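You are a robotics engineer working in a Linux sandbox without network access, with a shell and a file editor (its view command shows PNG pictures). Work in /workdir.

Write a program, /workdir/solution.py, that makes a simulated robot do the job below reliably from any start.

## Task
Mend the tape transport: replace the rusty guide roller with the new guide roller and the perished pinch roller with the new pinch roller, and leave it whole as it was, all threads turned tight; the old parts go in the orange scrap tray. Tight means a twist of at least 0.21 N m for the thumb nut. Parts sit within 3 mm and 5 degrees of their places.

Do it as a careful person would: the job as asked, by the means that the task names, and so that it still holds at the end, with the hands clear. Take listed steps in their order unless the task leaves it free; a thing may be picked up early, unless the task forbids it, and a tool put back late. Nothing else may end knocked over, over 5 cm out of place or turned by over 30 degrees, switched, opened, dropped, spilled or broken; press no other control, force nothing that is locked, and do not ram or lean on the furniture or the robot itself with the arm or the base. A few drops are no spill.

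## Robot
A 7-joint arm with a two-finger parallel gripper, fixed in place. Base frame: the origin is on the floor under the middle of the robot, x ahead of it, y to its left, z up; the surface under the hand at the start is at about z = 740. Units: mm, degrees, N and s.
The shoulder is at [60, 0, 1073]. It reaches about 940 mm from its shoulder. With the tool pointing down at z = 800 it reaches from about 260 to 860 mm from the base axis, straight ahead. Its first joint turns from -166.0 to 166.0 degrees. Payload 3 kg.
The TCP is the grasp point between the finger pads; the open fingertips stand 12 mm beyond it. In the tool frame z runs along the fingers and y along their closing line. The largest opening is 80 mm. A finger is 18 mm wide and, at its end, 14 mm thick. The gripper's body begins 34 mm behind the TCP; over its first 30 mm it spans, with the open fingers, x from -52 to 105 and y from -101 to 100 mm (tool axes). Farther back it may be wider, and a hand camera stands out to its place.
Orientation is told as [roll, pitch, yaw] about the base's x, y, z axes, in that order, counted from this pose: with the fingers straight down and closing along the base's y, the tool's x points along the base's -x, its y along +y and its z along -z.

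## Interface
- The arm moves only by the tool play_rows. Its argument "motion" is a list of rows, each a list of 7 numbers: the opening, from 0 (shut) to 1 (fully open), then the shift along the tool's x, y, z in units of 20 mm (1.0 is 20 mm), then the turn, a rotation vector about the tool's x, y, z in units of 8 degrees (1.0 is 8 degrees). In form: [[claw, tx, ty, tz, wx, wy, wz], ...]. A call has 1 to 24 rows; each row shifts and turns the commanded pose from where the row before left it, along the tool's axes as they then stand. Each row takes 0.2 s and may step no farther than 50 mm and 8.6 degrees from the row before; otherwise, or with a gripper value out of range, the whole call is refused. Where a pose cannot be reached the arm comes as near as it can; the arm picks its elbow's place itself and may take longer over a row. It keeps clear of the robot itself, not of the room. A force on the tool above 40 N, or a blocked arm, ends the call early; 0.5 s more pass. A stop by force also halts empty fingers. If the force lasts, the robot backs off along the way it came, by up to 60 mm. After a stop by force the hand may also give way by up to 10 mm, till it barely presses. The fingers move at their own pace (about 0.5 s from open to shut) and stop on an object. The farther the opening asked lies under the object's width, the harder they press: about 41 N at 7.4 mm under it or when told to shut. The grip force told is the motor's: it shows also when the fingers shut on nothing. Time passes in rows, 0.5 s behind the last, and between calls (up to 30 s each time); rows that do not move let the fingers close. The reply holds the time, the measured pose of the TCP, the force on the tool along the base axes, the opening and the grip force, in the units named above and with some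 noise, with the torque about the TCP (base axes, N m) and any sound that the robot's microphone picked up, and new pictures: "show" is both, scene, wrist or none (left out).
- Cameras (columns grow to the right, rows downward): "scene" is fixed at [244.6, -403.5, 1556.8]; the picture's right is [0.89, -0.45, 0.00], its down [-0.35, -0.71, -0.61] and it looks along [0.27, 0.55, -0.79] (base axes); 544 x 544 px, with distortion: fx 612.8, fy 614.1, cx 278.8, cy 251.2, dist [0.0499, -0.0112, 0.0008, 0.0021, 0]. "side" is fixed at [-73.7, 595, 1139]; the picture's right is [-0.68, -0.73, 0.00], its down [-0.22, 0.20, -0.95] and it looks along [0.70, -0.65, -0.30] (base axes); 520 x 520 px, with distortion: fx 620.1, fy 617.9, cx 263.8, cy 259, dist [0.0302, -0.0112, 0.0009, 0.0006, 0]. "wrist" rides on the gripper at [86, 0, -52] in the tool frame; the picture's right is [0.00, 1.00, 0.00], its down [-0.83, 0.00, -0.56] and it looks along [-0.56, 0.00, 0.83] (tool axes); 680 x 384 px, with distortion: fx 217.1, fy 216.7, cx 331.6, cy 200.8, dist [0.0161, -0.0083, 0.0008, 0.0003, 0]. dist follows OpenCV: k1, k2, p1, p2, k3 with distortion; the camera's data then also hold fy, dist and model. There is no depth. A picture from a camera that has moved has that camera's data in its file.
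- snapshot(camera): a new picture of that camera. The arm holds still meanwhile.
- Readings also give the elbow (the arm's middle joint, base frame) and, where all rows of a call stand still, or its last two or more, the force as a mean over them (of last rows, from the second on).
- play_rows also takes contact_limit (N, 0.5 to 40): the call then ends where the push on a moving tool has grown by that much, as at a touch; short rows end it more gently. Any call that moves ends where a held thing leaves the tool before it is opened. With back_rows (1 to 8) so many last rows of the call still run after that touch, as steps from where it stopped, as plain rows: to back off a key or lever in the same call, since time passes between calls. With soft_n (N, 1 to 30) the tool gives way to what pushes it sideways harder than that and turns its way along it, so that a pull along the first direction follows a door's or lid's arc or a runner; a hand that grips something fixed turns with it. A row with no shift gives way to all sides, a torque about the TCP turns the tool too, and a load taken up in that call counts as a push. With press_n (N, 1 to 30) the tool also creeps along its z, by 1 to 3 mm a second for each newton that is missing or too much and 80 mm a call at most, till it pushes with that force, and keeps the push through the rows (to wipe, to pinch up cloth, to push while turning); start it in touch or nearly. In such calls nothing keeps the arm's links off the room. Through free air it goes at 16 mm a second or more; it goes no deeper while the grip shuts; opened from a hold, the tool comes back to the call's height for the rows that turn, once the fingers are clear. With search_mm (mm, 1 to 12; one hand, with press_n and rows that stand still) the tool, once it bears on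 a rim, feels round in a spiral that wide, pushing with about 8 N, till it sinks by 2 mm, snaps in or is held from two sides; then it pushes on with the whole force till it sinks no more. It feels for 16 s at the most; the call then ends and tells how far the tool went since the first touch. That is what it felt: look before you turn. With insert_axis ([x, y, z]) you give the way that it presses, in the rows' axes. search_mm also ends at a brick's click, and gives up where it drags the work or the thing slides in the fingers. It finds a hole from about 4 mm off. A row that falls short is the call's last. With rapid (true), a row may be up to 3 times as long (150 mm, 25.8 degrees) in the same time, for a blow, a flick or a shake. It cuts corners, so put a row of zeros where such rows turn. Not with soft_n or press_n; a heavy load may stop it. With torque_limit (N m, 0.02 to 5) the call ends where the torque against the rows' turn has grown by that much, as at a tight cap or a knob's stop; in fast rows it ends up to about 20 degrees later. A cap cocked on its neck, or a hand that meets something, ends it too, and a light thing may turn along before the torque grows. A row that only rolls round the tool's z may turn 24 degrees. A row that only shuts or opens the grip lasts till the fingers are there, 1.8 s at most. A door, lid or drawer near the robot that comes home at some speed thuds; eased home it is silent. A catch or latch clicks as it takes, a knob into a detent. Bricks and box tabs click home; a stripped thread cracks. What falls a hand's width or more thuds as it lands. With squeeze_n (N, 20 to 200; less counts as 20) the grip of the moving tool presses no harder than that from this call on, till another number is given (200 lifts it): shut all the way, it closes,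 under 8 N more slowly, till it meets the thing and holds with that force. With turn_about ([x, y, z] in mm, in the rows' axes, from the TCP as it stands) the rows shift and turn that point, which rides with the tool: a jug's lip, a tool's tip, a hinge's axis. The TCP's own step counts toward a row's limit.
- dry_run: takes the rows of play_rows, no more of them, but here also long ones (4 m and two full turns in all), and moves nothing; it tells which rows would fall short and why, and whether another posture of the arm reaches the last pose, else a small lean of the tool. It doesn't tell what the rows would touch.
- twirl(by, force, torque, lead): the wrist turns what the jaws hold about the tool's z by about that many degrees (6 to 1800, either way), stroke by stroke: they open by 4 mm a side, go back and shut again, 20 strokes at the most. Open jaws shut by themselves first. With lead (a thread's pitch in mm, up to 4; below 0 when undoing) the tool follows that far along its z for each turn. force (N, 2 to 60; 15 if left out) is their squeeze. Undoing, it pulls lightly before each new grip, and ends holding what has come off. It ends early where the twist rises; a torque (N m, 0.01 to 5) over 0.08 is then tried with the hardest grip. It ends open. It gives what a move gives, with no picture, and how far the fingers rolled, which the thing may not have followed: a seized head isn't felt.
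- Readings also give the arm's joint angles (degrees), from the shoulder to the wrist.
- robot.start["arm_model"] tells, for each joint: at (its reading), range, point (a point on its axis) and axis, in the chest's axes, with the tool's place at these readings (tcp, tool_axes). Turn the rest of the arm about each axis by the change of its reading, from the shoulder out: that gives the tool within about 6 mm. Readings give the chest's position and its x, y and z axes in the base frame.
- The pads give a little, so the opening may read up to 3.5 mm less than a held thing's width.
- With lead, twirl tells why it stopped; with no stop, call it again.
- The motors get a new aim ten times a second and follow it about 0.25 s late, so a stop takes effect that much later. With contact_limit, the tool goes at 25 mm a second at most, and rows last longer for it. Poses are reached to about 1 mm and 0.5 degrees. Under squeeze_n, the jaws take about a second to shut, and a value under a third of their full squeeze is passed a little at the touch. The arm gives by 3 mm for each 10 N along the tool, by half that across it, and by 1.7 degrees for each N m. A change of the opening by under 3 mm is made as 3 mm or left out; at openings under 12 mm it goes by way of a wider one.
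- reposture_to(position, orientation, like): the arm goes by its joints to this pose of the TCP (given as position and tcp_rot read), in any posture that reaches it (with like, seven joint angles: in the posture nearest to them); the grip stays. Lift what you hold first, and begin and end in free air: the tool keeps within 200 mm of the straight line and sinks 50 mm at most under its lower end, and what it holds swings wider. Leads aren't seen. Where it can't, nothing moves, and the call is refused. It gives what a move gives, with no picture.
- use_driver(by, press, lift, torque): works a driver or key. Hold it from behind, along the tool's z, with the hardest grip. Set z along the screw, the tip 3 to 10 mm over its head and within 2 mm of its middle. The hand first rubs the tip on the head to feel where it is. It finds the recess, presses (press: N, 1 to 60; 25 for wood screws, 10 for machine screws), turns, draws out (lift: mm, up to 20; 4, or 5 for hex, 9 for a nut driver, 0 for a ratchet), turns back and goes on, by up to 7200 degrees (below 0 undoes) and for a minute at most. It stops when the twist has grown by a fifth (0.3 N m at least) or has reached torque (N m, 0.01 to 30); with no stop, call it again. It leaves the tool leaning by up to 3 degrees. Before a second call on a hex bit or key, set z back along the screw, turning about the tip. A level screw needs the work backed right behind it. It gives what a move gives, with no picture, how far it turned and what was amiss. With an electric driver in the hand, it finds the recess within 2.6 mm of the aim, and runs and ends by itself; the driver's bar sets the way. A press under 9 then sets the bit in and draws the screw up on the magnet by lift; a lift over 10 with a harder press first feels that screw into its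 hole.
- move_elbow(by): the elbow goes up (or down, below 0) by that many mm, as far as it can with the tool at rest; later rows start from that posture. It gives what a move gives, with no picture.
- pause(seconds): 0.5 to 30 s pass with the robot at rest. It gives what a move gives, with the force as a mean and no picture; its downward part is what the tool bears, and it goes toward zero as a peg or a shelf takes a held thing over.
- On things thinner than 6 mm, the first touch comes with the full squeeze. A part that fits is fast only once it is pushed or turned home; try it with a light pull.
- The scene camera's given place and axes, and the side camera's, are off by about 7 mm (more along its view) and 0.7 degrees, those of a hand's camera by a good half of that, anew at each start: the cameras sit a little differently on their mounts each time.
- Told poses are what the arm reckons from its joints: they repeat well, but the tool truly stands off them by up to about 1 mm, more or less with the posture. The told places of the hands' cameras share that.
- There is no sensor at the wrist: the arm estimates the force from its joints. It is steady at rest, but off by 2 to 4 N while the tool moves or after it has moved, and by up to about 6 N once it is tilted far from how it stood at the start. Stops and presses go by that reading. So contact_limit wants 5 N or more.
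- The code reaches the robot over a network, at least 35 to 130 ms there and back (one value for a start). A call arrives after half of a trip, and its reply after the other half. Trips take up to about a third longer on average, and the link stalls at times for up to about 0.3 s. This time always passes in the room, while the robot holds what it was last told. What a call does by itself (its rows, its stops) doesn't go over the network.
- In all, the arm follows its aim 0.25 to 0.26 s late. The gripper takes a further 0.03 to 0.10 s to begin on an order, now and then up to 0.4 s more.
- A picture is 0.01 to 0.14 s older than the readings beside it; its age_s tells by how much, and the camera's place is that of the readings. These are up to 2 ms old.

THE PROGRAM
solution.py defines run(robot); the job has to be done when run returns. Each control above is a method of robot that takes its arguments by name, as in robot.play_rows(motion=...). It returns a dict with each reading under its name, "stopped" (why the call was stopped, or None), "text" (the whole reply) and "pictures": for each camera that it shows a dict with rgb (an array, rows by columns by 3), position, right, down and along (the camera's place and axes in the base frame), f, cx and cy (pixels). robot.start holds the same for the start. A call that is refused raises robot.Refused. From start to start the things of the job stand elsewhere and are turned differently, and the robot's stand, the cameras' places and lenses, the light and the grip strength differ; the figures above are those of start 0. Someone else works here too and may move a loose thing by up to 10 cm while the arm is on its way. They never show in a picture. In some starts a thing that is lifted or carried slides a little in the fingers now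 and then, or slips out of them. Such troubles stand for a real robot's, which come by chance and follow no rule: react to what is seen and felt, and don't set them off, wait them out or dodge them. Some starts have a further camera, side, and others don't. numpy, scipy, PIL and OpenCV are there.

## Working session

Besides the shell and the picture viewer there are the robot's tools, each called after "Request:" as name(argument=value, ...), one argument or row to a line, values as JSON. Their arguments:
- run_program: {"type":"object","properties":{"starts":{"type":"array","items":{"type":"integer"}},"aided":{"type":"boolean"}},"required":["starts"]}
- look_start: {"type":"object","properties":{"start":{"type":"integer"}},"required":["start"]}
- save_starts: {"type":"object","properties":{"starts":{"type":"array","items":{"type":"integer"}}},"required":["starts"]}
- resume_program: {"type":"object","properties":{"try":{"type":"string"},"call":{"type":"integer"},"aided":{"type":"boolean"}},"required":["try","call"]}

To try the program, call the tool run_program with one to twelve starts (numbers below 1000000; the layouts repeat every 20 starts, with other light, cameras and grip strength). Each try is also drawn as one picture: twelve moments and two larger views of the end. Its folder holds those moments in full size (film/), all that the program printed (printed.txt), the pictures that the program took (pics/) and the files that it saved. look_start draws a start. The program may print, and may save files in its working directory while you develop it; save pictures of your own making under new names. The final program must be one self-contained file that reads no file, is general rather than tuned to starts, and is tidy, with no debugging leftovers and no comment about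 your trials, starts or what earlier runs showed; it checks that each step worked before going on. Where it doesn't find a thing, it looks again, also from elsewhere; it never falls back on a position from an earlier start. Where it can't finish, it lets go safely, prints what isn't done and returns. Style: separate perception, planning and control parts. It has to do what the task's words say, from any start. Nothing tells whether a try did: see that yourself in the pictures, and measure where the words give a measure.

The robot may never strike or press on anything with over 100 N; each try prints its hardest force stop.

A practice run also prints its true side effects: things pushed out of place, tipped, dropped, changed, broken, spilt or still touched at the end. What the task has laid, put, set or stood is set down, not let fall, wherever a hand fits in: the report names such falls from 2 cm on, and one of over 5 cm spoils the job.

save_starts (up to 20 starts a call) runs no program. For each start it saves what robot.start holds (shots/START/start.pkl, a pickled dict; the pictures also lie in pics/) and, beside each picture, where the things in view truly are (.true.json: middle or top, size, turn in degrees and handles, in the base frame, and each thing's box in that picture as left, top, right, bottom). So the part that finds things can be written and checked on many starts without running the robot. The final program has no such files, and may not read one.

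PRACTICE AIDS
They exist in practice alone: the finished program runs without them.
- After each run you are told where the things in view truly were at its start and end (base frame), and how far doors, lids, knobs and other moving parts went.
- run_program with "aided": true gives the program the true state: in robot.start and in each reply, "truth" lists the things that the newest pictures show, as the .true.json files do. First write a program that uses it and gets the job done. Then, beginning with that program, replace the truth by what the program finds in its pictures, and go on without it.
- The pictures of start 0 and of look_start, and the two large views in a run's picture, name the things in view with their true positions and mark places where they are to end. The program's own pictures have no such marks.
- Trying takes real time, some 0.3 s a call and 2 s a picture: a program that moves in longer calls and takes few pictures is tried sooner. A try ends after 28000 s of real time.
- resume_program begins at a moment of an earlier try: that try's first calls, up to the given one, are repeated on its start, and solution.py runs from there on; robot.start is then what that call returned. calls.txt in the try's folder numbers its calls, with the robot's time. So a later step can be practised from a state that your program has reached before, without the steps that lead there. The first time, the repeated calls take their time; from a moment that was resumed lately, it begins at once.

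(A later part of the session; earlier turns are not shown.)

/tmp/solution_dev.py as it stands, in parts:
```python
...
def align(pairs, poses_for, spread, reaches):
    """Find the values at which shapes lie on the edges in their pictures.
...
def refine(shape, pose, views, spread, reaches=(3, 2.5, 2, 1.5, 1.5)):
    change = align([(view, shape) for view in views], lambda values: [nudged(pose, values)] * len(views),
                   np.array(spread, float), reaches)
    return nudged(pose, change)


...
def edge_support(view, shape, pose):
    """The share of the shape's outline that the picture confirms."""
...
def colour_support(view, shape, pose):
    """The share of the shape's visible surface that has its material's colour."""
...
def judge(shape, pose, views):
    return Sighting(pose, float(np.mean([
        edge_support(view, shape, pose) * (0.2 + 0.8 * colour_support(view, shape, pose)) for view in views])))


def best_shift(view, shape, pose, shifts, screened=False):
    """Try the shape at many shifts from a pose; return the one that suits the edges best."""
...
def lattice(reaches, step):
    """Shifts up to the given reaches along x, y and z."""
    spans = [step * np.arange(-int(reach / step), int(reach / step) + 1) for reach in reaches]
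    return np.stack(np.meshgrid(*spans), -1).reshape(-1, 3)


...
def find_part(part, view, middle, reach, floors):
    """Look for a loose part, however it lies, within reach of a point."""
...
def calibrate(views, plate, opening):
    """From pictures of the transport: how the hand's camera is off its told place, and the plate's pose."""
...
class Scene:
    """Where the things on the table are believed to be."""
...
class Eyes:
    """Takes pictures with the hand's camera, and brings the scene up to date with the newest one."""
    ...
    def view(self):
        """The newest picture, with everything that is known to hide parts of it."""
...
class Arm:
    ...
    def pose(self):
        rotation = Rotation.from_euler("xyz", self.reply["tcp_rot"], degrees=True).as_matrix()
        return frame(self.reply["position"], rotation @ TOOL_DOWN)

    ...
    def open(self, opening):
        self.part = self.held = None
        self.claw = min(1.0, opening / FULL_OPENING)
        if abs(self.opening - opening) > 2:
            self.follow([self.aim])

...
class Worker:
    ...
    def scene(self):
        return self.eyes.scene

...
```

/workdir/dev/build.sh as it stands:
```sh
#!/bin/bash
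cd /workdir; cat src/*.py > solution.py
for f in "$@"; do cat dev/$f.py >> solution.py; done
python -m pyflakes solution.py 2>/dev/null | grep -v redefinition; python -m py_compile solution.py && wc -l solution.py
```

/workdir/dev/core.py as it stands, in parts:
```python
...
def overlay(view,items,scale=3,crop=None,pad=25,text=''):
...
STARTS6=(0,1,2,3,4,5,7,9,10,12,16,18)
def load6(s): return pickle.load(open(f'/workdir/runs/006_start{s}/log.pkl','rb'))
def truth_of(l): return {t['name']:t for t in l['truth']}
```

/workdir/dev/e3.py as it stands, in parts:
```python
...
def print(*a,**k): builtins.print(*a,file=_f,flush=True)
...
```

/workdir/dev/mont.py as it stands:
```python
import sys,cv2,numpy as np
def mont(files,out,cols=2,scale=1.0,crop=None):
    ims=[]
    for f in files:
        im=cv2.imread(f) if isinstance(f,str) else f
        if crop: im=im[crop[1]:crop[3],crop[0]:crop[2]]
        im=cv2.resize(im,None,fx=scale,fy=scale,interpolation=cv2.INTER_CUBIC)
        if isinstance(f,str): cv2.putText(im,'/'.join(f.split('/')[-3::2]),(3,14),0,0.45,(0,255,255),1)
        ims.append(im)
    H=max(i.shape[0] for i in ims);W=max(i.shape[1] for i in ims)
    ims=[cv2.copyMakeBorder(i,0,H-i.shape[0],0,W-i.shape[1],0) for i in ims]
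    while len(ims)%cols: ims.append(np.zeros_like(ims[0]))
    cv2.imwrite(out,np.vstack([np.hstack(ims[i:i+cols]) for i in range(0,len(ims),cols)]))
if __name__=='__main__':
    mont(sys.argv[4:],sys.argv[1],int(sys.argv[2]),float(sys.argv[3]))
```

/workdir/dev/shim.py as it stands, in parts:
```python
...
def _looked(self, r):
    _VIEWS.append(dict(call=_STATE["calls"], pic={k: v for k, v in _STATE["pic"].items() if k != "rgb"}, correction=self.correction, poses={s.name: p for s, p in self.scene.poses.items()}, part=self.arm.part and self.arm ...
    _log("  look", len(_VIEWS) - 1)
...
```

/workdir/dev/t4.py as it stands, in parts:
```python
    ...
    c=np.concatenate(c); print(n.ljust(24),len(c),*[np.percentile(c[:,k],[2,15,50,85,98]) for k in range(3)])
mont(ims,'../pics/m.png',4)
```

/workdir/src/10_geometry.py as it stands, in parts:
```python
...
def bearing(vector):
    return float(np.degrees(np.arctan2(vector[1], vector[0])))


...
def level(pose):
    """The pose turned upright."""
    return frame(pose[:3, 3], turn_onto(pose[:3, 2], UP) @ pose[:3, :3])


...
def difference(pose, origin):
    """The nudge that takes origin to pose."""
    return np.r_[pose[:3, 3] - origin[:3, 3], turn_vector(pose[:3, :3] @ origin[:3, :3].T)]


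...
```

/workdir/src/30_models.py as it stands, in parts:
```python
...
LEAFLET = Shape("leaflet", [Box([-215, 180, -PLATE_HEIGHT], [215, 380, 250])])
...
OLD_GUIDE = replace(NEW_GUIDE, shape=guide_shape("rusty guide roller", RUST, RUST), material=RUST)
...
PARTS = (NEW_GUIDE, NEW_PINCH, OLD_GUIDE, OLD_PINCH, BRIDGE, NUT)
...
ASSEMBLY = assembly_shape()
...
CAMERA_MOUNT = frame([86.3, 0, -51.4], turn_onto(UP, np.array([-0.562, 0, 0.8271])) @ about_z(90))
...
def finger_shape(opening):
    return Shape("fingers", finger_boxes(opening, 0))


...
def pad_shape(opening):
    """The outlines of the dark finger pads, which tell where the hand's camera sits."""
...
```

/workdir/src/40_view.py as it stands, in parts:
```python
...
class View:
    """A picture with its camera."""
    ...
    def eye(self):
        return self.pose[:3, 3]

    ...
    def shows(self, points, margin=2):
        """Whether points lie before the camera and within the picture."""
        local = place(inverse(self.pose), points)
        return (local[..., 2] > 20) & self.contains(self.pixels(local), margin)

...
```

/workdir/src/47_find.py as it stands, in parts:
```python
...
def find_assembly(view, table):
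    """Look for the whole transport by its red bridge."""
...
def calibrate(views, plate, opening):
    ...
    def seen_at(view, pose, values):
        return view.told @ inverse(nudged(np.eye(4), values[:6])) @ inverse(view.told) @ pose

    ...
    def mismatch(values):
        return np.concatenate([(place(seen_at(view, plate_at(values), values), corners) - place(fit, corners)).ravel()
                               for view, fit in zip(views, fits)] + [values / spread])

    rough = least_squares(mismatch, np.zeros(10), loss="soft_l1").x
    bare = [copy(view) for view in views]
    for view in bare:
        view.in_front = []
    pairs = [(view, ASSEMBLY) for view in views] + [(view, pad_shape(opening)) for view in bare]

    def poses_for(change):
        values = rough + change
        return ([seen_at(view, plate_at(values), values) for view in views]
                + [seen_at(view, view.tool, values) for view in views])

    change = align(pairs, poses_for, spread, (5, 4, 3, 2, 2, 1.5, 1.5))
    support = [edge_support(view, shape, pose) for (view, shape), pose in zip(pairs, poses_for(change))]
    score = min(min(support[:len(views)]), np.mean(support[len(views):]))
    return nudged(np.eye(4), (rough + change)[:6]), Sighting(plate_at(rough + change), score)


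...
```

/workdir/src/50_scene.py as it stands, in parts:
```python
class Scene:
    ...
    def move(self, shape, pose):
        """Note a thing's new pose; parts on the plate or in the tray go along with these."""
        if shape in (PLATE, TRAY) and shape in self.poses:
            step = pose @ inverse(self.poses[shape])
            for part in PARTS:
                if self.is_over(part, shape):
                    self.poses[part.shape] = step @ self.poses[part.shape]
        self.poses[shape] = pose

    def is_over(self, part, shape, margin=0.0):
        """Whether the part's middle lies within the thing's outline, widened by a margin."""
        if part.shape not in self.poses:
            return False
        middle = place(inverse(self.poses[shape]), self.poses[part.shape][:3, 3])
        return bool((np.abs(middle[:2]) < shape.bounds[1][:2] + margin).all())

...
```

```bash
cd /workdir && cat >> dev/core.py <<'E'
SHAPES={s.name:s for s in (PLATE,TRAY,BOARD,LEAFLET,*[p.shape for p in PARTS])}
BYNAME={p.name:p for p in PARTS}
def runviews(run):
    V=pickle.load(open(f'/workdir/runs/{run}/views.pkl','rb'))
    for v in V: v['run']=run
    return V
class FakeArm: pass
def eyes_of(v):
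    f=f"/workdir/runs/{v['run']}/pics/{v['call']:03d}_wrist.png"
    pic=dict(v['pic'],rgb=cv2.imread(f)[:,:,::-1].copy())
    a=FakeArm(); a.opening=v['opening']; a.part=BYNAME.get(v['part']); a.held=v['held']
    e=Eyes(None,a); e.correction=v['correction']; e.newest=View(pic,v['correction'])
    e.scene=Scene(v['poses']['plate']); e.scene.poses={SHAPES[n]:p for n,p in v['poses'].items()}
    return e
E
cd dev; ls ../runs/014_start0/pics | head -8; python - <<'E'
from core import *
V=runviews('014_start0'); E=[eyes_of(v) for v in V[:5]]
views=[e.view for e in E]
for v in views: v.in_front=[(finger_shape(80),v.tool,5)]
P=E[4].scene.plate; print(P[:3,3],bearing(P[:3,0]))
fits=[refine(ASSEMBLY, best_shift(view, ASSEMBLY, P, lattice((18, 18, 18), 1.8), screened=True).pose,[view], (5, 5, 5, 1, 1, 1), (4, 3, 2, 2, 1.5)) for view in views]
for f,v in zip(fits,views): print(f[:3,3],judge(ASSEMBLY,f,[v]).score)
c,s=calibrate(views,P,80.1)
ims=[]
for v in views:
    v.pose=v.told@c; print(edge_support(v,ASSEMBLY,s.pose)); v.in_front=[]; print(' pads',edge_support(v,pad_shape(80.1),v.tool))
    ims.append(overlay(v,[(ASSEMBLY,s.pose),(pad_shape(80.1),v.tool)],1.4))
mont(ims[:4],'../pics/m.png',2)
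E
```

```text
000_scene.json
000_scene.png
000_side.json
000_side.png
000_wrist.json
000_wrist.png
004_wrist.json
004_wrist.png[ WARN:0@0.376] global loadsave.cpp:275 findDecoder imread_('/workdir/runs/014_start0/pics/003_wrist.png'): can't open/read file: check file path/integrity
Traceback (most recent call last):
  File "<stdin>", line 2, in <module>
  File "/workdir/dev/core.py", line 36, in eyes_of
    pic=dict(v['pic'],rgb=cv2.imread(f)[:,:,::-1].copy())
                          ~~~~~~~~~~~~~^^^^^^^^^^
TypeError: 'NoneType' object is not subscriptable
```

View /workdir/pics/m.png

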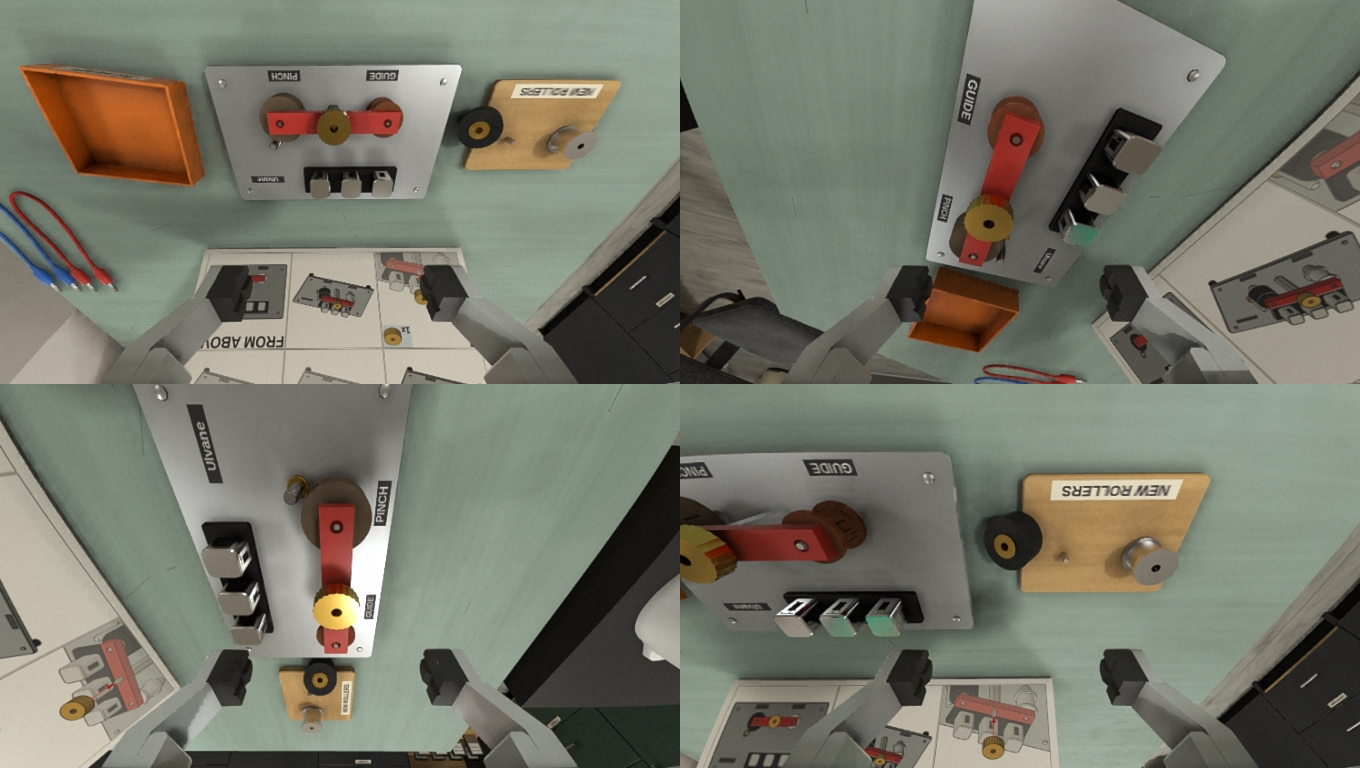

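```bash
cd /workdir/dev; df -h /workdir | tail -1; ls ../runs/014_start0/pics | grep png | head -12 | tr '\n' ' '; sed -i "s/{v\['call'\]:03d}_wrist/{v['call']+1:03d}_wrist/" core.py; cat > t5.py <<'E'
from core import *
V=runviews('014_start0'); E=[eyes_of(v) for v in V[:5]]
views=[e.view for e in E]
for v in views: v.in_front=[(finger_shape(80),v.tool,5)]
P=E[4].scene.plate; print(P[:3,3],bearing(P[:3,0]))
fits=[refine(ASSEMBLY, best_shift(view, ASSEMBLY, P, lattice((18, 18, 18), 1.8), screened=True).pose,[view], (5, 5, 5, 1, 1, 1), (4, 3, 2, 2, 1.5)) for view in views]
for f,v in zip(fits,views): print(f[:3,3],judge(ASSEMBLY,f,[v]).score)
c,s=calibrate(views,P,80.1)
ims=[]
for v in views:
    v.pose=v.told@c; print(edge_support(v,ASSEMBLY,s.pose)); v.in_front=[]; print(' pads',edge_support(v,pad_shape(80.1),v.tool))
    ims.append(overlay(v,[(ASSEMBLY,s.pose),(pad_shape(80.1),v.tool)],1.2))
mont(ims[:4],'../pics/m.png',2)
E
python t5.py
```

```text
/dev/vda        252G  2.0G   80G   3% /
000_scene.png 000_side.png 000_wrist.png 004_wrist.png 008_wrist.png 011_wrist.png 018_wrist.png 021_wrist.png 025_scene.png 026_wrist.png 027_side.png 031_wrist.png [ WARN:0@0.253] global loadsave.cpp:275 findDecoder imread_('/workdir/runs/014_start0/pics/007_wrist.png'): can't open/read file: check file path/integrity
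Traceback (most recent call last):
  File "/workdir/dev/t5.py", line 2, in <module>
    V=runviews('014_start0'); E=[eyes_of(v) for v in V[:5]]
                                 ~~~~~~~^^^
  File "/workdir/dev/core.py", line 36, in eyes_of
    pic=dict(v['pic'],rgb=cv2.imread(f)[:,:,::-1].copy())
                          ~~~~~~~~~~~~~^^^^^^^^^^
TypeError: 'NoneType' object is not subscriptable
```

```bash
cd /workdir/dev; python - <<'E'
s=open('core.py').read()
a=s.index("    f=f\"/workdir/runs"); b=s.index("    a=FakeArm()")
s=s[:a]+'''    if 'png' in v: rgb=cv2.imdecode(v['png'],1)
    else:
        f=[f for f in sorted(glob.glob(f"/workdir/runs/{v['run']}/pics/*_wrist.json")) if np.allclose(json.load(open(f))['position'],v['pic']['position'],atol=.06)][0]
        rgb=cv2.imread(f[:-4]+'png')[:,:,::-1].copy()
    pic=dict(v['pic'],rgb=rgb)
'''+s[b:]
open('core.py','w').write(s)
s=open('shim.py').read()
s=s.replace('dict(call=_STATE["calls"], ','dict(call=_STATE["calls"], png=cv2.imencode(".png", np.asarray(_STATE["pic"]["rgb"], np.uint8))[1], ')
open('shim.py','w').write(s)
E
python t5.py
```

```text
[530.34  44.84 766.27] -89.94644196904049
[530.3   44.93 766.54] 0.7684927704977463
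[530.37  53.24 766.58] 0.7083871213975319
[531.8   44.91 766.49] 0.6523970725111179
[540.05  44.98 766.69] 0.573373797555756
[541.71  52.19 767.15] 0.7454450412962808
0.76832595266594
 pads 0.28644787776179553
0.7666032023513447
 pads 0.2939736851027111
0.7512953539608138
 pads 0.2693414246059949
0.8114575683832498
 pads 0.29870485656347995
0.752434696906859
 pads 0.2635397524234703
```

View /workdir/pics/m.png

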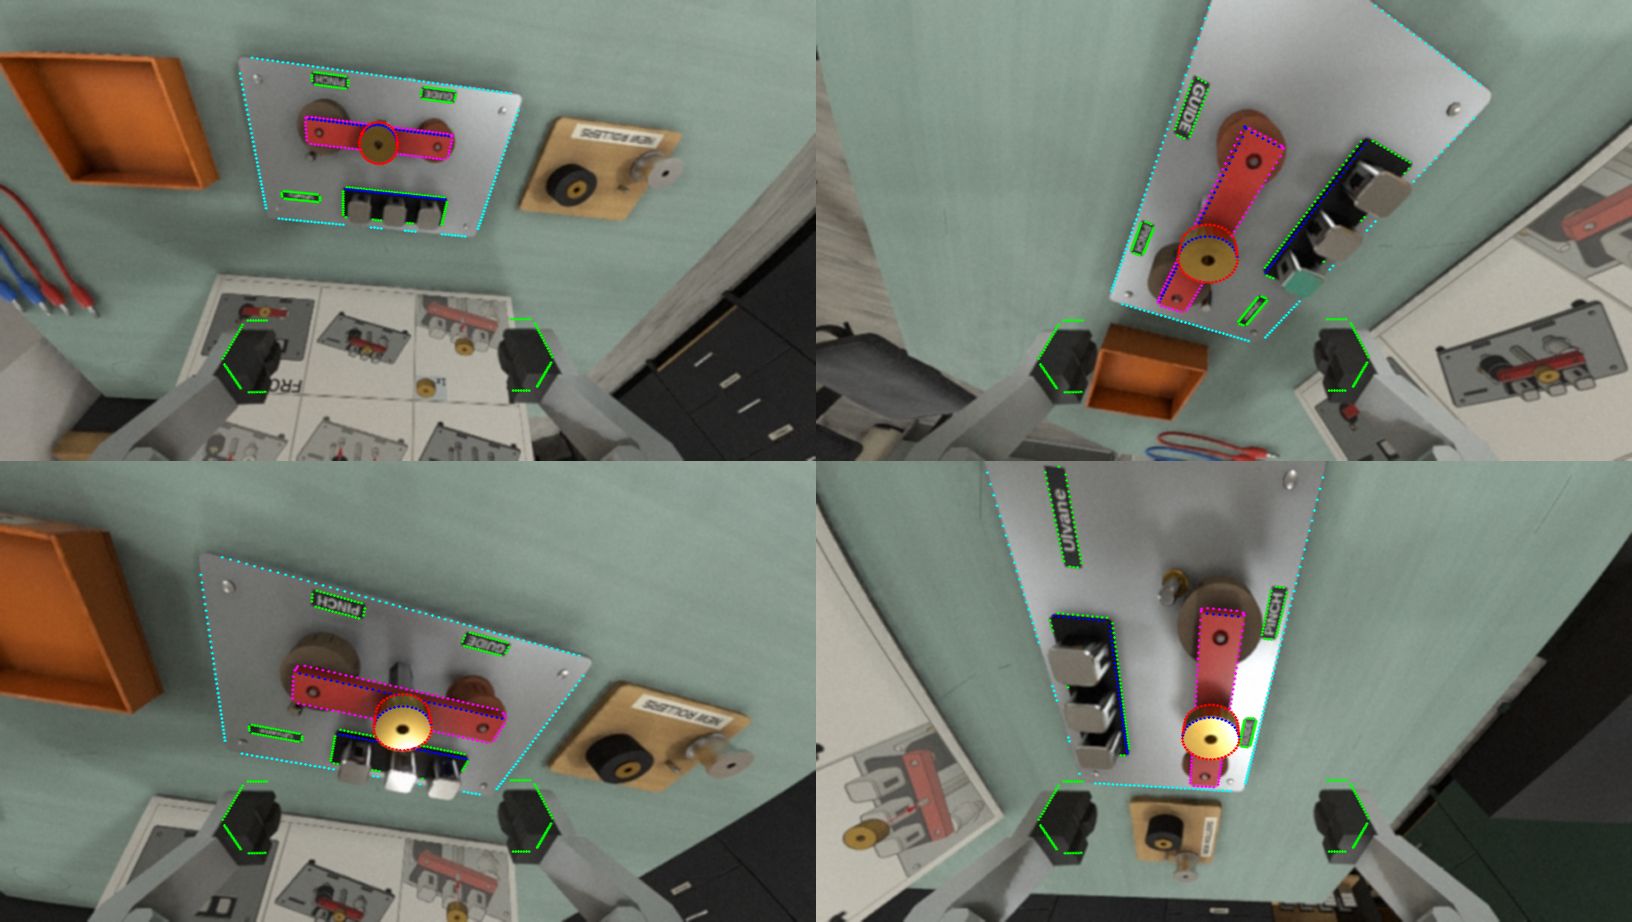

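```bash
cd /workdir; python - <<'E'
p='src/47_find.py'; s=open(p).read()
s=s.replace('''    pairs = [(view, ASSEMBLY) for view in views] + [(view, pad_shape(opening)) for view in bare]
''','''    pads = pad_shape(opening)
    # Only the pads tell a camera that sits lower on the hand from a plate that lies higher.
    lower = np.r_[CAMERA_MOUNT[2, :3], 0, 0, 0, 0, 0, -1, 0]
    rough = max((rough + drop * lower for drop in np.arange(-16, 16, 0.6)),
                key=lambda values: sum(edge_support(view, pads, seen_at(view, view.tool, values)) for view in bare))
    pairs = [(view, ASSEMBLY) for view in views] + [(view, pads) for view in bare]
''')
s=s.replace("change = align(pairs, poses_for, spread, (5, 4, 3, 2, 2, 1.5, 1.5))","change = align(pairs, poses_for, spread, (4, 3, 2, 2, 1.5, 1.5))")
open(p,'w').write(s)
E
cd dev; python t5.py | tail -4; python - <<'E'
from core import *
for s in STARTS6:
    L=load6(s); V=[View(l['pic']) for l in L[:5]]
    g=find_assembly(V[0],740)
    for v in V: v.in_front=[(finger_shape(80),v.tool,5)]
    c,p=calibrate(V,level(g.pose),80.1); T=truth_of(L[0])['tape transport plate']
    print(s,round(g.score,2),round(p.score,2),difference(c,np.eye(4)),p.pose[:3,3]-[*T['centre'][:2],762])
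E
./build.sh shim
```

```text
0.8085319153495256
 pads 0.9555985550962081
0.7518588035732435
 pads 0.8400667650345254
0 0.76 0.73 [ 2.96  0.02  6.79 -0.57  0.21  0.15] [ 0.89 -0.18 -0.01]
1 0.81 0.79 [ 2.69  1.88 -4.23 -0.06  0.16 -0.15] [0.81 0.31 0.28]
2 0.75 0.75 [ 3.1  -2.95 -5.98 -0.28 -0.03 -0.21] [ 0.04 -0.56  0.31]
3 0.79 0.77 [-1.94  2.   -1.26 -0.17  0.05  0.1 ] [-0.77  0.8  -0.29]
4 0.76 0.75 [ 0.52 -0.06  2.79 -0.09  0.23  0.09] [-0.26 -0.21  0.05]
5 0.74 0.7 [ 0.45  2.09 -1.05 -0.25  0.03 -0.17] [0.51 0.88 0.51]
7 0.72 0.69 [ 3.26 -1.61  0.45  0.12  0.32 -0.06] [0.29 0.24 0.26]
9 0.77 0.74 [ 1.1   2.51 -7.69 -0.03  0.68 -0.28] [-0.12 -0.15  0.41]
10 0.78 0.77 [-6.08  4.01 -7.61 -0.15  0.28 -0.37] [0.32 0.12 0.39]
12 0.75 0.74 [ 0.76 -1.19 -3.95  0.29  0.31  0.29] [ 0.24  0.73 -0.11]
16 0.75 0.75 [ 1.68 -1.48 -1.54 -0.08  0.23 -0.  ] [ 0.66 -0.21  0.08]
18 0.7 0.66 [ 0.68 -0.13  2.87 -0.03  0.25 -0.14] [0.7  0.85 0.15]
1947 solution.py
```

Request:
run_program(
  starts=[0],
  aided=true,
)

```text
start 0: the program ran to its end; ended at 51 s after 21 calls; force stops 0; side effects: none; picture: runs/015_start0/film.png
truly, at the start (base frame, mm): guide roller middle [509.0, 327.0, 761.0], turned 131.0 degrees; pinch roller middle [535.0, 250.0, 761.0], turned -90.0 degrees; roller bridge middle [501.0, 50.0, 803.0], turned -90.0 degrees; thumb nut middle [501.0, 50.0, 814.0], turned -90.0 degrees; rusty guide roller middle [501.0, 96.0, 786.0], turned -90.0 degrees; perished pinch roller middle [501.0, 4.0, 786.0], turned -90.0 degrees; orange scrap tray top [528.0, -192.0, 744.0], turned -87.0 degrees; roller board middle [525.0, 280.0, 750.0], turned -90.0 degrees; tape transport plate middle [535.0, 50.0, 777.0], turned -90.0 degrees
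truly, at the end (base frame, mm): guide roller middle [509.0, 327.0, 761.0], turned 131.0 degrees; pinch roller middle [535.0, 250.0, 761.0], turned -90.0 degrees; roller bridge middle [501.0, 50.0, 803.0], turned -90.0 degrees; thumb nut middle [501.0, 50.0, 814.0], turned -90.0 degrees; rusty guide roller middle [501.0, 96.0, 786.0], turned -90.0 degrees; perished pinch roller middle [501.0, 4.0, 786.0], turned -90.0 degrees; orange scrap tray top [528.0, -192.0, 744.0], turned -87.0 degrees; tape transport plate middle [535.0, 50.0, 777.0], turned -90.0 degrees; tape transport leaflet middle [815.0, 50.0, 873.0], turned -90.0 degrees; roller board middle [525.0, 280.0, 750.0], turned -90.0 degrees; scrap tray middle [528.0, -192.0, 755.0], turned -87.0 degrees
 line 1879, in run
    worker.take_stock()
    ~~~~~~~~~~~~~~~~~^^
  File "solution.py", line 1921, in g
    r = f(self, *a, **k)
  File "solution.py", line 1609, in take_stock
    if not self.eyes.check_support(TRAY):
           ~~~~~~~~~~~~~~~~~~~~~~~^^^^^^
  File "solution.py", line 1102, in check_support
    if not any(other is part.shape and scene.is_over(part, shape) for part in PARTS)]
           ~~~^^^^^^^^^^^^^^^^^^^^^^^^^^^^^^^^^^^^^^^^^^^^^^^^^^^^^^^^^^^^^^^^^^^^^^
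  File "solution.py", line 1102, in <genexpr>
    if not any(other is part.shape and scene.is_over(part, shape) for part in PARTS)]
                                       ~~~~~~~~~~~~~^^^^^^^^^^^^^
  File "solution.py", line 1033, in is_over
    middle = place(inverse(self.poses[shape]), self.poses[part.shape][:3, 3])
                           ~~~~~~~~~~^^^^^^^
KeyError: <<run_path>.Shape object at 0x7f3c513d9a90>

calls 21 time 51.1 cpu 22
```

```bash
cd /workdir; python - <<'E'
p='src/50_scene.py'; s=open(p).read()
s=s.replace("if part.shape not in self.poses:\n            return False","if part.shape not in self.poses or shape not in self.poses:\n            return False")
s=s.replace("if shape in (PLATE, TRAY) and shape in self.poses:","if shape in (PLATE, TRAY) and shape in self.poses:")
open(p,'w').write(s)
E
dev/build.sh shim
```

```text
1947 solution.py
```

Request:
run_program(
  starts=[0],
  aided=true,
)

```text
start 0: the program ran to its end; ended at 474 s after 248 calls; force stops 0; side effects: tt pinch old is still touched; picture: runs/016_start0/film.png
truly, at the start (base frame, mm): guide roller middle [509.0, 327.0, 761.0], turned 131.0 degrees; pinch roller middle [535.0, 250.0, 761.0], turned -90.0 degrees; roller bridge middle [501.0, 50.0, 803.0], turned -90.0 degrees; thumb nut middle [501.0, 50.0, 814.0], turned -90.0 degrees; rusty guide roller middle [501.0, 96.0, 786.0], turned -90.0 degrees; perished pinch roller middle [501.0, 4.0, 786.0], turned -90.0 degrees; orange scrap tray top [528.0, -192.0, 744.0], turned -87.0 degrees; roller board middle [525.0, 280.0, 750.0], turned -90.0 degrees; tape transport plate middle [535.0, 50.0, 777.0], turned -90.0 degrees
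truly, at the end (base frame, mm): guide roller middle [501.0, 96.0, 786.0], turned 131.0 degrees; pinch roller middle [535.0, 250.0, 761.0], turned -90.0 degrees; roller bridge middle [371.0, 19.0, 744.0], turned -90.0 degrees; thumb nut middle [401.0, -41.0, 747.0], turned 30.0 degrees; rusty guide roller middle [528.0, -165.0, 756.0], turned -54.0 degrees; perished pinch roller middle [529.0, -192.0, 778.0], turned -61.0 degrees; orange scrap tray top [528.0, -192.0, 744.0], turned -87.0 degrees; scrap tray middle [528.0, -192.0, 755.0], turned -87.0 degrees; tape transport plate middle [535.0, 50.0, 777.0], turned -90.0 degrees; red patch lead middle [679.0, -385.0, 743.0]; blue patch lead middle [679.0, -455.0, 743.0]; red patch plug middle [794.0, -365.0, 747.0], turned -90.0 degrees; red patch plug middle [794.0, -405.0, 747.0], turned -90.0 degrees; blue patch plug middle [794.0, -435.0, 747.0], turned -90.0 degrees; tape transport leaflet middle [815.0, 50.0, 873.0], turned -90.0 degrees; blue patch plug middle [794.0, -475.0, 747.0], turned -90.0 degrees
Done: take off the thumb nut
Done: take off the bridge
Done: scrap the rusty guide roller
Done: fit the new guide roller
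Trying again: something is in the way of the perished pinch roller.
Trying again: something is in the way of the perished pinch roller.
Trying again: something is in the way of the perished pinch roller.
Trying again: something is in the way of the perished pinch roller.
Trying again: something is in the way of the perished pinch roller.
Trying again: something is in the way of the perished pinch roller.
Trying again: something is in the way of the perished pinch roller.
Trying again: something is in the way of the perished pinch roller.
Trying again: something is in the way of the perished pinch roller.
Trying again: something is in the way of the perished pinch roller.
Stopped: the perished pinch roller couldn't be brought to its place. Not done: scrap the perished pinch roller, fit the new pinch roller, put the bridge back, tighten the thumb nut.
calls 248 time 473.5 cpu 160
```

```bash
cd /workdir && grep -v "play\|look" runs/016_start0/log.txt | cut -c1-200 | sed 's/^\[\(...\) *[0-9]*s cpu\(....\)\]/\1\2/' | head -120
```

```text
  0  11 == survey
 15  22   cal 0.74 [ 3.   0.   6.8 -0.6  0.2  0.1] [535.9  49.8 762. ] err [  0.9  -0.2 -15. ] true tilt 0 yaw -90.0
 15  22 == take_stock
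 21  23   see scrap tray 0.81 [ 528.8 -191.4  739.4] tilt 0 yaw 93.2 err [ 0.8  0.6 -4.6] true tilt None yaw -87.0 
 21  24   see roller board 0.51 [526.5 280.7 739.6] tilt 0 yaw 90.0 err [  1.5   0.7 -10.4] true tilt 0 yaw -90.0 
 25  24   see roller board 0.52 [526.3 280.  739.1] tilt 0 yaw 89.9 err [  1.3   0.  -10.9] true tilt 0 yaw -90.0 
 25  27   see new pinch roller 0.85 [536.5 250.  760. ] tilt 0 yaw 0.0 err [ 1.5  0.  -1. ] true tilt 0 yaw -90.0 
 25  39   see new guide roller 0.68 [510.2 327.4 760.5] tilt 0 yaw 0.1 err [ 1.2  0.4 -0.5] true tilt 0 yaw 131.0 
 25  39 == bring thumb nut
 25  39 == pick_up thumb nut
 25  39 == aim_at thumb nut
 28  40   see plate 0.79 [535.9  50.2 762.1] tilt 0 yaw -90.0 err [  0.9   0.2 -14.9] true tilt 0 yaw -90.0 
 28  40   see plate 0.79 [535.9  50.2 762.1] tilt 0 yaw -90.0 err [  0.9   0.2 -14.9] true tilt 0 yaw -90.0 
 28  40   see thumb nut 0.63 [502.   50.1 814.3] tilt 0 yaw -90.0 err [1.  0.1 0.3] true tilt 0 yaw -90.0 
 32  40 == unscrew
 77  41   held thumb nut 0.79 [-1.2 -0.  12.3] skew 0.1 moved [-1.5 -0.   1.4 -0.1  0.1 -0. ] err [ 0.2 -0.2 -0.4] true tilt 0 yaw 31.0
 77  41 == set_down thumb nut
 82  42   held thumb nut 0.79 [-0.7 -0.  12. ] skew 0.5 moved [ 0.5  0.  -0.3 -0.   0.4 -0. ] err [ 0.4 -0.   0.2] true tilt 0 yaw 30.0
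 87  43 == inspect thumb nut
 91  43   see thumb nut 0.76 [401.7 -40.7 747.5] tilt 0 yaw 29.3 err [0.7 0.3 0.5] true tilt 0 yaw 30.0 
 91  43 == bring roller bridge
 91  43 == pick_up roller bridge
 91  43 == aim_at roller bridge
 94  43   see plate 0.86 [535.5  50.2 762.2] tilt 0 yaw -89.9 err [  0.5   0.2 -14.8] true tilt 0 yaw -90.0 
 94  43   see plate 0.86 [535.5  50.2 762.2] tilt 0 yaw -89.9 err [  0.5   0.2 -14.8] true tilt 0 yaw -90.0 
 94  43   see roller bridge 0.63 [501.3  49.7 802.8] tilt 0 yaw -89.8 err [ 0.3 -0.3 -0.2] true tilt 0 yaw -90.0 
102  44   held roller bridge 0.62 [-0.2 -0.   9.2] skew 0.3 moved [-0.4 -0.   0.2  0.2 -0.3  0.2] err [ 0.6 -0.1 -0.1] true tilt 0 yaw -90.0
102  44 == set_down roller bridge
106  45   held roller bridge 0.64 [-0.3 -0.   9.3] skew 0.3 moved [-0.1  0.   0.1 -0.   0.  -0. ] err [ 0.3 -0.1  0.5] true tilt 0 yaw -90.0
106  46   see thumb nut 0.64 [401.9 -40.7 747.5] tilt 0 yaw 29.1 err [0.9 0.3 0.5] true tilt 0 yaw 30.0 
111  46 == inspect roller bridge
115  46   see thumb nut 0.70 [401.8 -40.6 747.5] tilt 0 yaw 28.9 err [0.8 0.4 0.5] true tilt 0 yaw 30.0 
115  47   see roller bridge 0.41 [371.3  19.7 744. ] tilt 0 yaw -89.8 err [0.3 0.7 0. ] true tilt 0 yaw -90.0 REJECTED
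118  47   see thumb nut 0.73 [402.2 -41.  747.5] tilt 0 yaw 28.9 err [1.2 0.  0.5] true tilt 0 yaw 30.0 
118  47   see roller bridge 0.76 [371.6  19.5 744. ] tilt 0 yaw -89.6 err [0.6 0.5 0. ] true tilt 0 yaw -90.0 
118  47 == bring rusty guide roller
118  47 == pick_up rusty guide roller
118  47 == aim_at rusty guide roller
122  48   see plate 0.79 [535.6  49.9 761.8] tilt 0 yaw -89.8 err [  0.6  -0.1 -15.2] true tilt 0 yaw -90.0 
122  48   see plate 0.79 [535.6  49.9 761.7] tilt 0 yaw -89.8 err [  0.6  -0.1 -15.3] true tilt 0 yaw -90.0 
122  48   see rusty guide roller 0.70 [501.4  95.9 785.8] tilt 0 yaw -89.8 err [ 1.4 -0.1 -0.2] true tilt 0 yaw -90.0 
129  48   held rusty guide roller 0.64 [ 1.5 -0.   7.6] skew 0.2 moved [ 0.8 -0.  -0.4 -0.1  0.2 -0. ] err [0.6 0.3 0.5] true tilt 0 yaw -90.0
129  48 == set_down rusty guide roller
133  49   held rusty guide roller 0.63 [1.5 0.  7.6] skew 0.3 moved [ 0.1  0.  -0.1 -0.1 -0.1  0. ] err [ 0.2 -0.7  0.4] true tilt 0 yaw -55.0
133  49   see scrap tray 0.82 [ 528.  -191.7  740. ] tilt 0 yaw 93.2 err [ 0.   0.3 -4. ] true tilt None yaw -87.0 
138  49 == inspect rusty guide roller
142  50   see scrap tray 0.85 [ 528.3 -191.8  740.2] tilt 0 yaw 93.2 err [ 0.3  0.2 -3.8] true tilt None yaw -87.0 
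142  50   see rusty guide roller 0.68 [ 527.5 -163.9  756. ] tilt 0 yaw -54.7 err [0.5 0.1 0. ] true tilt 0 yaw -55.0 
142  50 == bring new guide roller
142  50 == pick_up new guide roller
142  50 == aim_at new guide roller
147  50   see roller board 0.67 [525.8 279.9 739.3] tilt 0 yaw 90.1 err [  0.8  -0.1 -10.7] true tilt 0 yaw -90.0 
147  50   see new guide roller 0.69 [509.7 327.  761. ] tilt 0 yaw 0.1 err [0.7 0.  0. ] true tilt 0 yaw 131.0 
154  51   held new guide roller 0.69 [-0.3 -0.   8.6] skew 0.2 moved [ 0.  -0.  -0.2 -0.1  0.  -0. ] err [ 0.9 -0.1 -0. ] true tilt 0 yaw 131.0
154  51 == fit new guide roller
157  51 == line_up new guide roller
158  51   held new guide roller 0.74 [-0.5 -0.   8.7] skew 0.0 moved [-0.3  0.   0.1  0.  -0.2  0. ] err [ 0.7 -0.   0.5] true tilt 0 yaw 131.0
158  52   see plate 0.78 [535.3  50.6 762.1] tilt 0 yaw -89.7 err [  0.3   0.6 -14.9] true tilt 0 yaw -90.0 
160  52   held new guide roller 0.71 [-0.5 -0.   8.7] skew 0.1 moved [ 0.1  0.  -0.   0.   0.1 -0. ] err [0.9 0.2 0.9] true tilt 0 yaw 131.0
160  52   see plate 0.73 [535.4  50.3 761.8] tilt 0 yaw -89.6 err [  0.4   0.3 -15.2] true tilt 0 yaw -90.0 
163  52 == inspect new guide roller
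167  53   see plate 0.79 [535.5  50.4 761.7] tilt 0 yaw -89.7 err [  0.5   0.4 -15.3] true tilt 0 yaw -90.0 
167  53   see plate 0.80 [535.5  50.4 761.7] tilt 0 yaw -89.7 err [  0.5   0.4 -15.3] true tilt 0 yaw -90.0 
167  53   see new guide roller 0.45 [501.5  95.9 786.5] tilt 0 yaw -89.7 err [ 0.5 -0.1  0.5] true tilt 0 yaw 131.0 
167  53 == bring perished pinch roller
167  53 == pick_up perished pinch roller
167  53 == aim_at perished pinch roller
170  53   see plate 0.80 [535.6  48.9 762.1] tilt 0 yaw -89.7 err [  0.6  -1.1 -14.9] true tilt 0 yaw -90.0 
170  53   see plate 0.79 [535.6  48.9 762.1] tilt 0 yaw -89.7 err [  0.6  -1.1 -14.9] true tilt 0 yaw -90.0 
170  53   see perished pinch roller 0.48 [502.1   3.8 786.4] tilt 0 yaw -89.7 err [ 1.1 -0.2  0.4] true tilt 0 yaw -90.0 
178  54   held perished pinch roller 0.76 [-1.  -0.1  4.7] skew 0.4 moved [-0.6 -0.1 -0.1  0.4  0.1  0. ] err [ 0.7 -0.7  0.5] true tilt 0 yaw -90.0
178  54 == set_down perished pinch roller
181  58   held perished pinch roller 0.84 [-1.  -0.   4.7] skew 0.4 moved [ 0.  0. -0.  0. -0. -0.] err [ 0.7 -0.5  0.4] true tilt 0 yaw -75.0
181  58   see scrap tray 0.63 [ 528.5 -192.1  740.1] tilt 0 yaw 93.2 err [ 0.5 -0.1 -3.9] true tilt None yaw -87.0 
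181  58   see rusty guide roller 0.28 [ 527.1 -163.8  756. ] tilt 0 yaw -54.4 err [0.1 0.2 0. ] true tilt 0 yaw -55.0 REJECTED
181  66   see rusty guide roller 0.51 [ 574.1 -235.6  755.3] tilt 90 yaw -86.9 err [ 47.1 -71.6  -0.7] true tilt 0 yaw -55.0 
184  69 == RECOVER something is in the way of the perished pinch roller
185  69 == set_down perished pinch roller
188  71   held perished pinch roller 0.78 [-0.9 -0.   4.6] skew 0.4 moved [ 0.1  0.  -0.  -0.  -0.  -0. ] err [ 0.5 -0.4  0.1] true tilt 0 yaw -60.0
188  72   see scrap tray 0.64 [ 528.6 -191.8  740.5] tilt 0 yaw 93.3 err [ 0.6  0.2 -3.5] true tilt None yaw -87.0 
188  72   see rusty guide roller 0.14 [ 570.4 -237.6  757. ] tilt 75 yaw -88.1 err [ 43.4 -73.6   1. ] true tilt 0 yaw -55.0 REJECTED
188  78   see rusty guide roller 0.19 [ 571.2 -175.8  757.8] tilt 89 yaw -89.7 err [ 44.2 -11.8   1.8] true tilt 0 yaw -55.0 REJECTED
191  80 == RECOVER something is in the way of the perished pinch roller
192  80 == set_down perished pinch roller
195  83   held perished pinch roller 0.78 [-0.9 -0.   4.6] skew 0.5 moved [ 0.   0.  -0.   0.  -0.2  0. ] err [ 0.7 -0.1  0.7] true tilt 0 yaw -60.0
195  83   see scrap tray 0.66 [ 528.6 -192.   740.3] tilt 0 yaw 93.3 err [ 0.6  0.  -3.7] true tilt None yaw -87.0 
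195  83   see rusty guide roller 0.21 [ 575.8 -237.7  755.4] tilt 81 yaw -87.3 err [ 48.8 -73.7  -0.6] true tilt 0 yaw -55.0 REJECTED
195  88   see rusty guide roller 0.23 [ 571.5 -178.3  759.6] tilt 89 yaw 90.7 err [ 44.5 -14.3   3.6] true tilt 0 yaw -55.0 REJECTED
198  90 == RECOVER something is in the way of the perished pinch roller
199  90 == set_down perished pinch roller
202  92   held perished pinch roller 0.80 [-0.9 -0.   4.6] skew 0.6 moved [-0.  -0.  -0.   0.1 -0.1 -0. ] err [ 0.5 -0.4  0.4] true tilt 1 yaw -60.0
202  93   see scrap tray 0.65 [ 528.6 -191.7  740.2] tilt 0 yaw 93.3 err [ 0.6  0.3 -3.8] true tilt None yaw -87.0 
202  93   see rusty guide roller 0.15 [ 574.2 -237.7  754.6] tilt 90 yaw -86.3 err [ 47.2 -73.7  -1.4] true tilt 0 yaw -55.0 REJECTED
202  98   see rusty guide roller 0.20 [ 568.8 -142.5  756.4] tilt 90 yaw -88.9 err [41.8 21.5  0.4] true tilt 0 yaw -55.0 REJECTED
205 100 == RECOVER something is in the way of the perished pinch roller
206 100 == set_down perished pinch roller
209 103   held perished pinch roller 0.78 [-0.9 -0.   4.6] skew 0.6 moved [ 0.  0. -0. -0.  0.  0.] err [ 0.3 -0.7  0.3] true tilt 0 yaw -60.0
209 103   see scrap tray 0.67 [ 528.7 -191.8  740.4] tilt 0 yaw 93.3 err [ 0.7  0.2 -3.6] true tilt None yaw -87.0 
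209 103   see rusty guide roller 0.20 [ 571.6 -237.4  757.8] tilt 78 yaw -87.5 err [ 44.6 -73.4   1.8] true tilt 0 yaw -55.0 REJECTED
209 108   see rusty guide roller 0.20 [ 568.9 -142.1  756.2] tilt 89 yaw -88.4 err [41.9 21.9  0.2] true tilt 0 yaw -55.0 REJECTED
212 110 == RECOVER something is in the way of the perished pinch roller
213 110 == set_down perished pinch roller
216 113   held perished pinch roller 0.75 [-0.9 -0.   4.6] skew 0.5 moved [ 0. -0. -0. -0.  0.  0.] err [ 1.  -0.7  0.5] true tilt 0 yaw -61.0
216 113   see scrap tray 0.63 [ 528.8 -191.8  740.4] tilt 0 yaw 93.3 err [ 0.8  0.2 -3.6] true tilt None yaw -87.0 
216 113   see rusty guide roller 0.18 [ 571.2 -237.5  757.5] tilt 77 yaw -87.5 err [ 44.2 -73.5   1.5] true tilt 0 yaw -55.0 REJECTED
216 117   see rusty guide roller 0.22 [ 571.8 -178.4  759.9] tilt 89 yaw 89.6 err [ 44.8 -14.4   3.9] true tilt 0 yaw -55.0 REJECTED
219 120 == RECOVER something is in the way of the perished pinch roller
220 120 == set_down perished pinch roller
223 122   held perished pinch roller 0.79 [-1.  -0.   4.6] skew 0.6 moved [-0.1 -0.   0.1 -0.  -0.1 -0. ] err [0.4 0.2 0.6] true tilt 0 yaw -61.0
223 123   see scrap tray 0.66 [ 528.8 -191.8  740.4] tilt 0 yaw 93.3 err [ 0.8  0.2 -3.6] true tilt None yaw -87.0 
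223 123   see rusty guide roller 0.22 [ 575.3 -238.1  751.6] tilt 85 yaw -85.8 err [ 48.3 -74.1  -4.4] true tilt 0 yaw -55.0 REJECTED
223 127   see rusty guide roller 0.20 [ 569.5 -144.   758.5] tilt 90 yaw 91.3 err [42.5 20.   2.5] true tilt 0 yaw -55.0 REJECTED
226 129 == RECOVER something is in the way of the perished pinch roller
227 129 == set_down perished pinch roller
230 132   held perished pinch roller 0.80 [-0.9 -0.   4.6] skew 0.5 moved [ 0.  0. -0. -0.  0.  0.] err [ 1.2 -0.2  0.8] true tilt 1 yaw -60.0
230 132   see scrap tray 0.67 [ 529.  -191.9  740.6] tilt 0 yaw 93.3 err [ 1.   0.1 -3.4] true tilt None yaw -87.0 
230 132   see rusty guide roller 0.17 [ 571.3 -237.6  757.5] tilt 76 yaw -87.8 err [ 44.3 -73.6   1.5] true tilt 0 yaw -55.0 REJECTED
230 137   see rusty guide roller 0.20 [ 571.4 -175.1  757. ] tilt 90 yaw -88.4 err [ 44.4 -11.1   1. ] true tilt 0 yaw -55.0 REJECTED
233 139 == RECOVER something is in the way of the perished pinch roller
234 139 == set_down perished pinch roller
```

```bash
cd /workdir/dev; grep -n " look " ../runs/016_start0/log.txt | awk '{printf "%s:%s ", $2,$NF}' | cut -c1-500; cat > t6.py <<'E'
from core import *
V=runviews('016_start0')
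ims=[]
for c in (115,181,167,170):
    v=[v for v in V if v['call']==c][0]; e=eyes_of(v); view=e.view
    items=[(s,p) for s,p in e.scene.poses.items() if s not in (LEAFLET,PLATE)]
    if c==181:
        g=find_part(OLD_GUIDE,view,e.scene.poses[OLD_GUIDE.shape][:3,3],110,[740,744]); items.append((OLD_GUIDE.shape,g.pose))
    for s,p in items:
        if view.shows(p[:3,3]): print(c,s.name,round(edge_support(view,s,p),2),round(colour_support(view,s,p),2))
    ims.append(overlay(view,items,1.2))
mont(ims,'../pics/m.png',2)
E
python t6.py
```

```text
3:0 6:1 9:2 12:3 15:4 18:5 21:6 25:7 28:8 77:9 82:10 91:11 94:12 199s:13 204s:14 216s:15 221s:16 226s:17 235s:18 242s:19 252s:20 261s:21 270s:22 276s:23 277s:24 288s:25 291s:26 302s:27 310s:28 330s:29 348s:30 364s:31 380s:32 396s:33 412s:34 428s:35 445s:36 462s:37 
115 rusty guide roller 0.2 1.0
115 perished pinch roller 0.27 0.83
115 roller board 0.03 0.5
115 new pinch roller 0.0 1.0
115 thumb nut 0.67 1.0
115 roller bridge 0.55 0.33
181 scrap tray 0.72 0.74
181 thumb nut 0.36 0.49
181 rusty guide roller 0.25 1.0
181 rusty guide roller 0.43 1.0
167 perished pinch roller 0.55 0.98
167 roller board 0.42 0.75
167 new pinch roller 0.15 1.0
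167 thumb nut 0.6 1.0
167 roller bridge 0.77 0.94
167 new guide roller 0.4 1.0
170 perished pinch roller 0.64 0.65
170 roller board 0.38 0.51
170 new pinch roller 0.0 1.0
170 thumb nut 0.59 0.95
170 roller bridge 0.71 0.76
170 new guide roller 0.54 1.0
```

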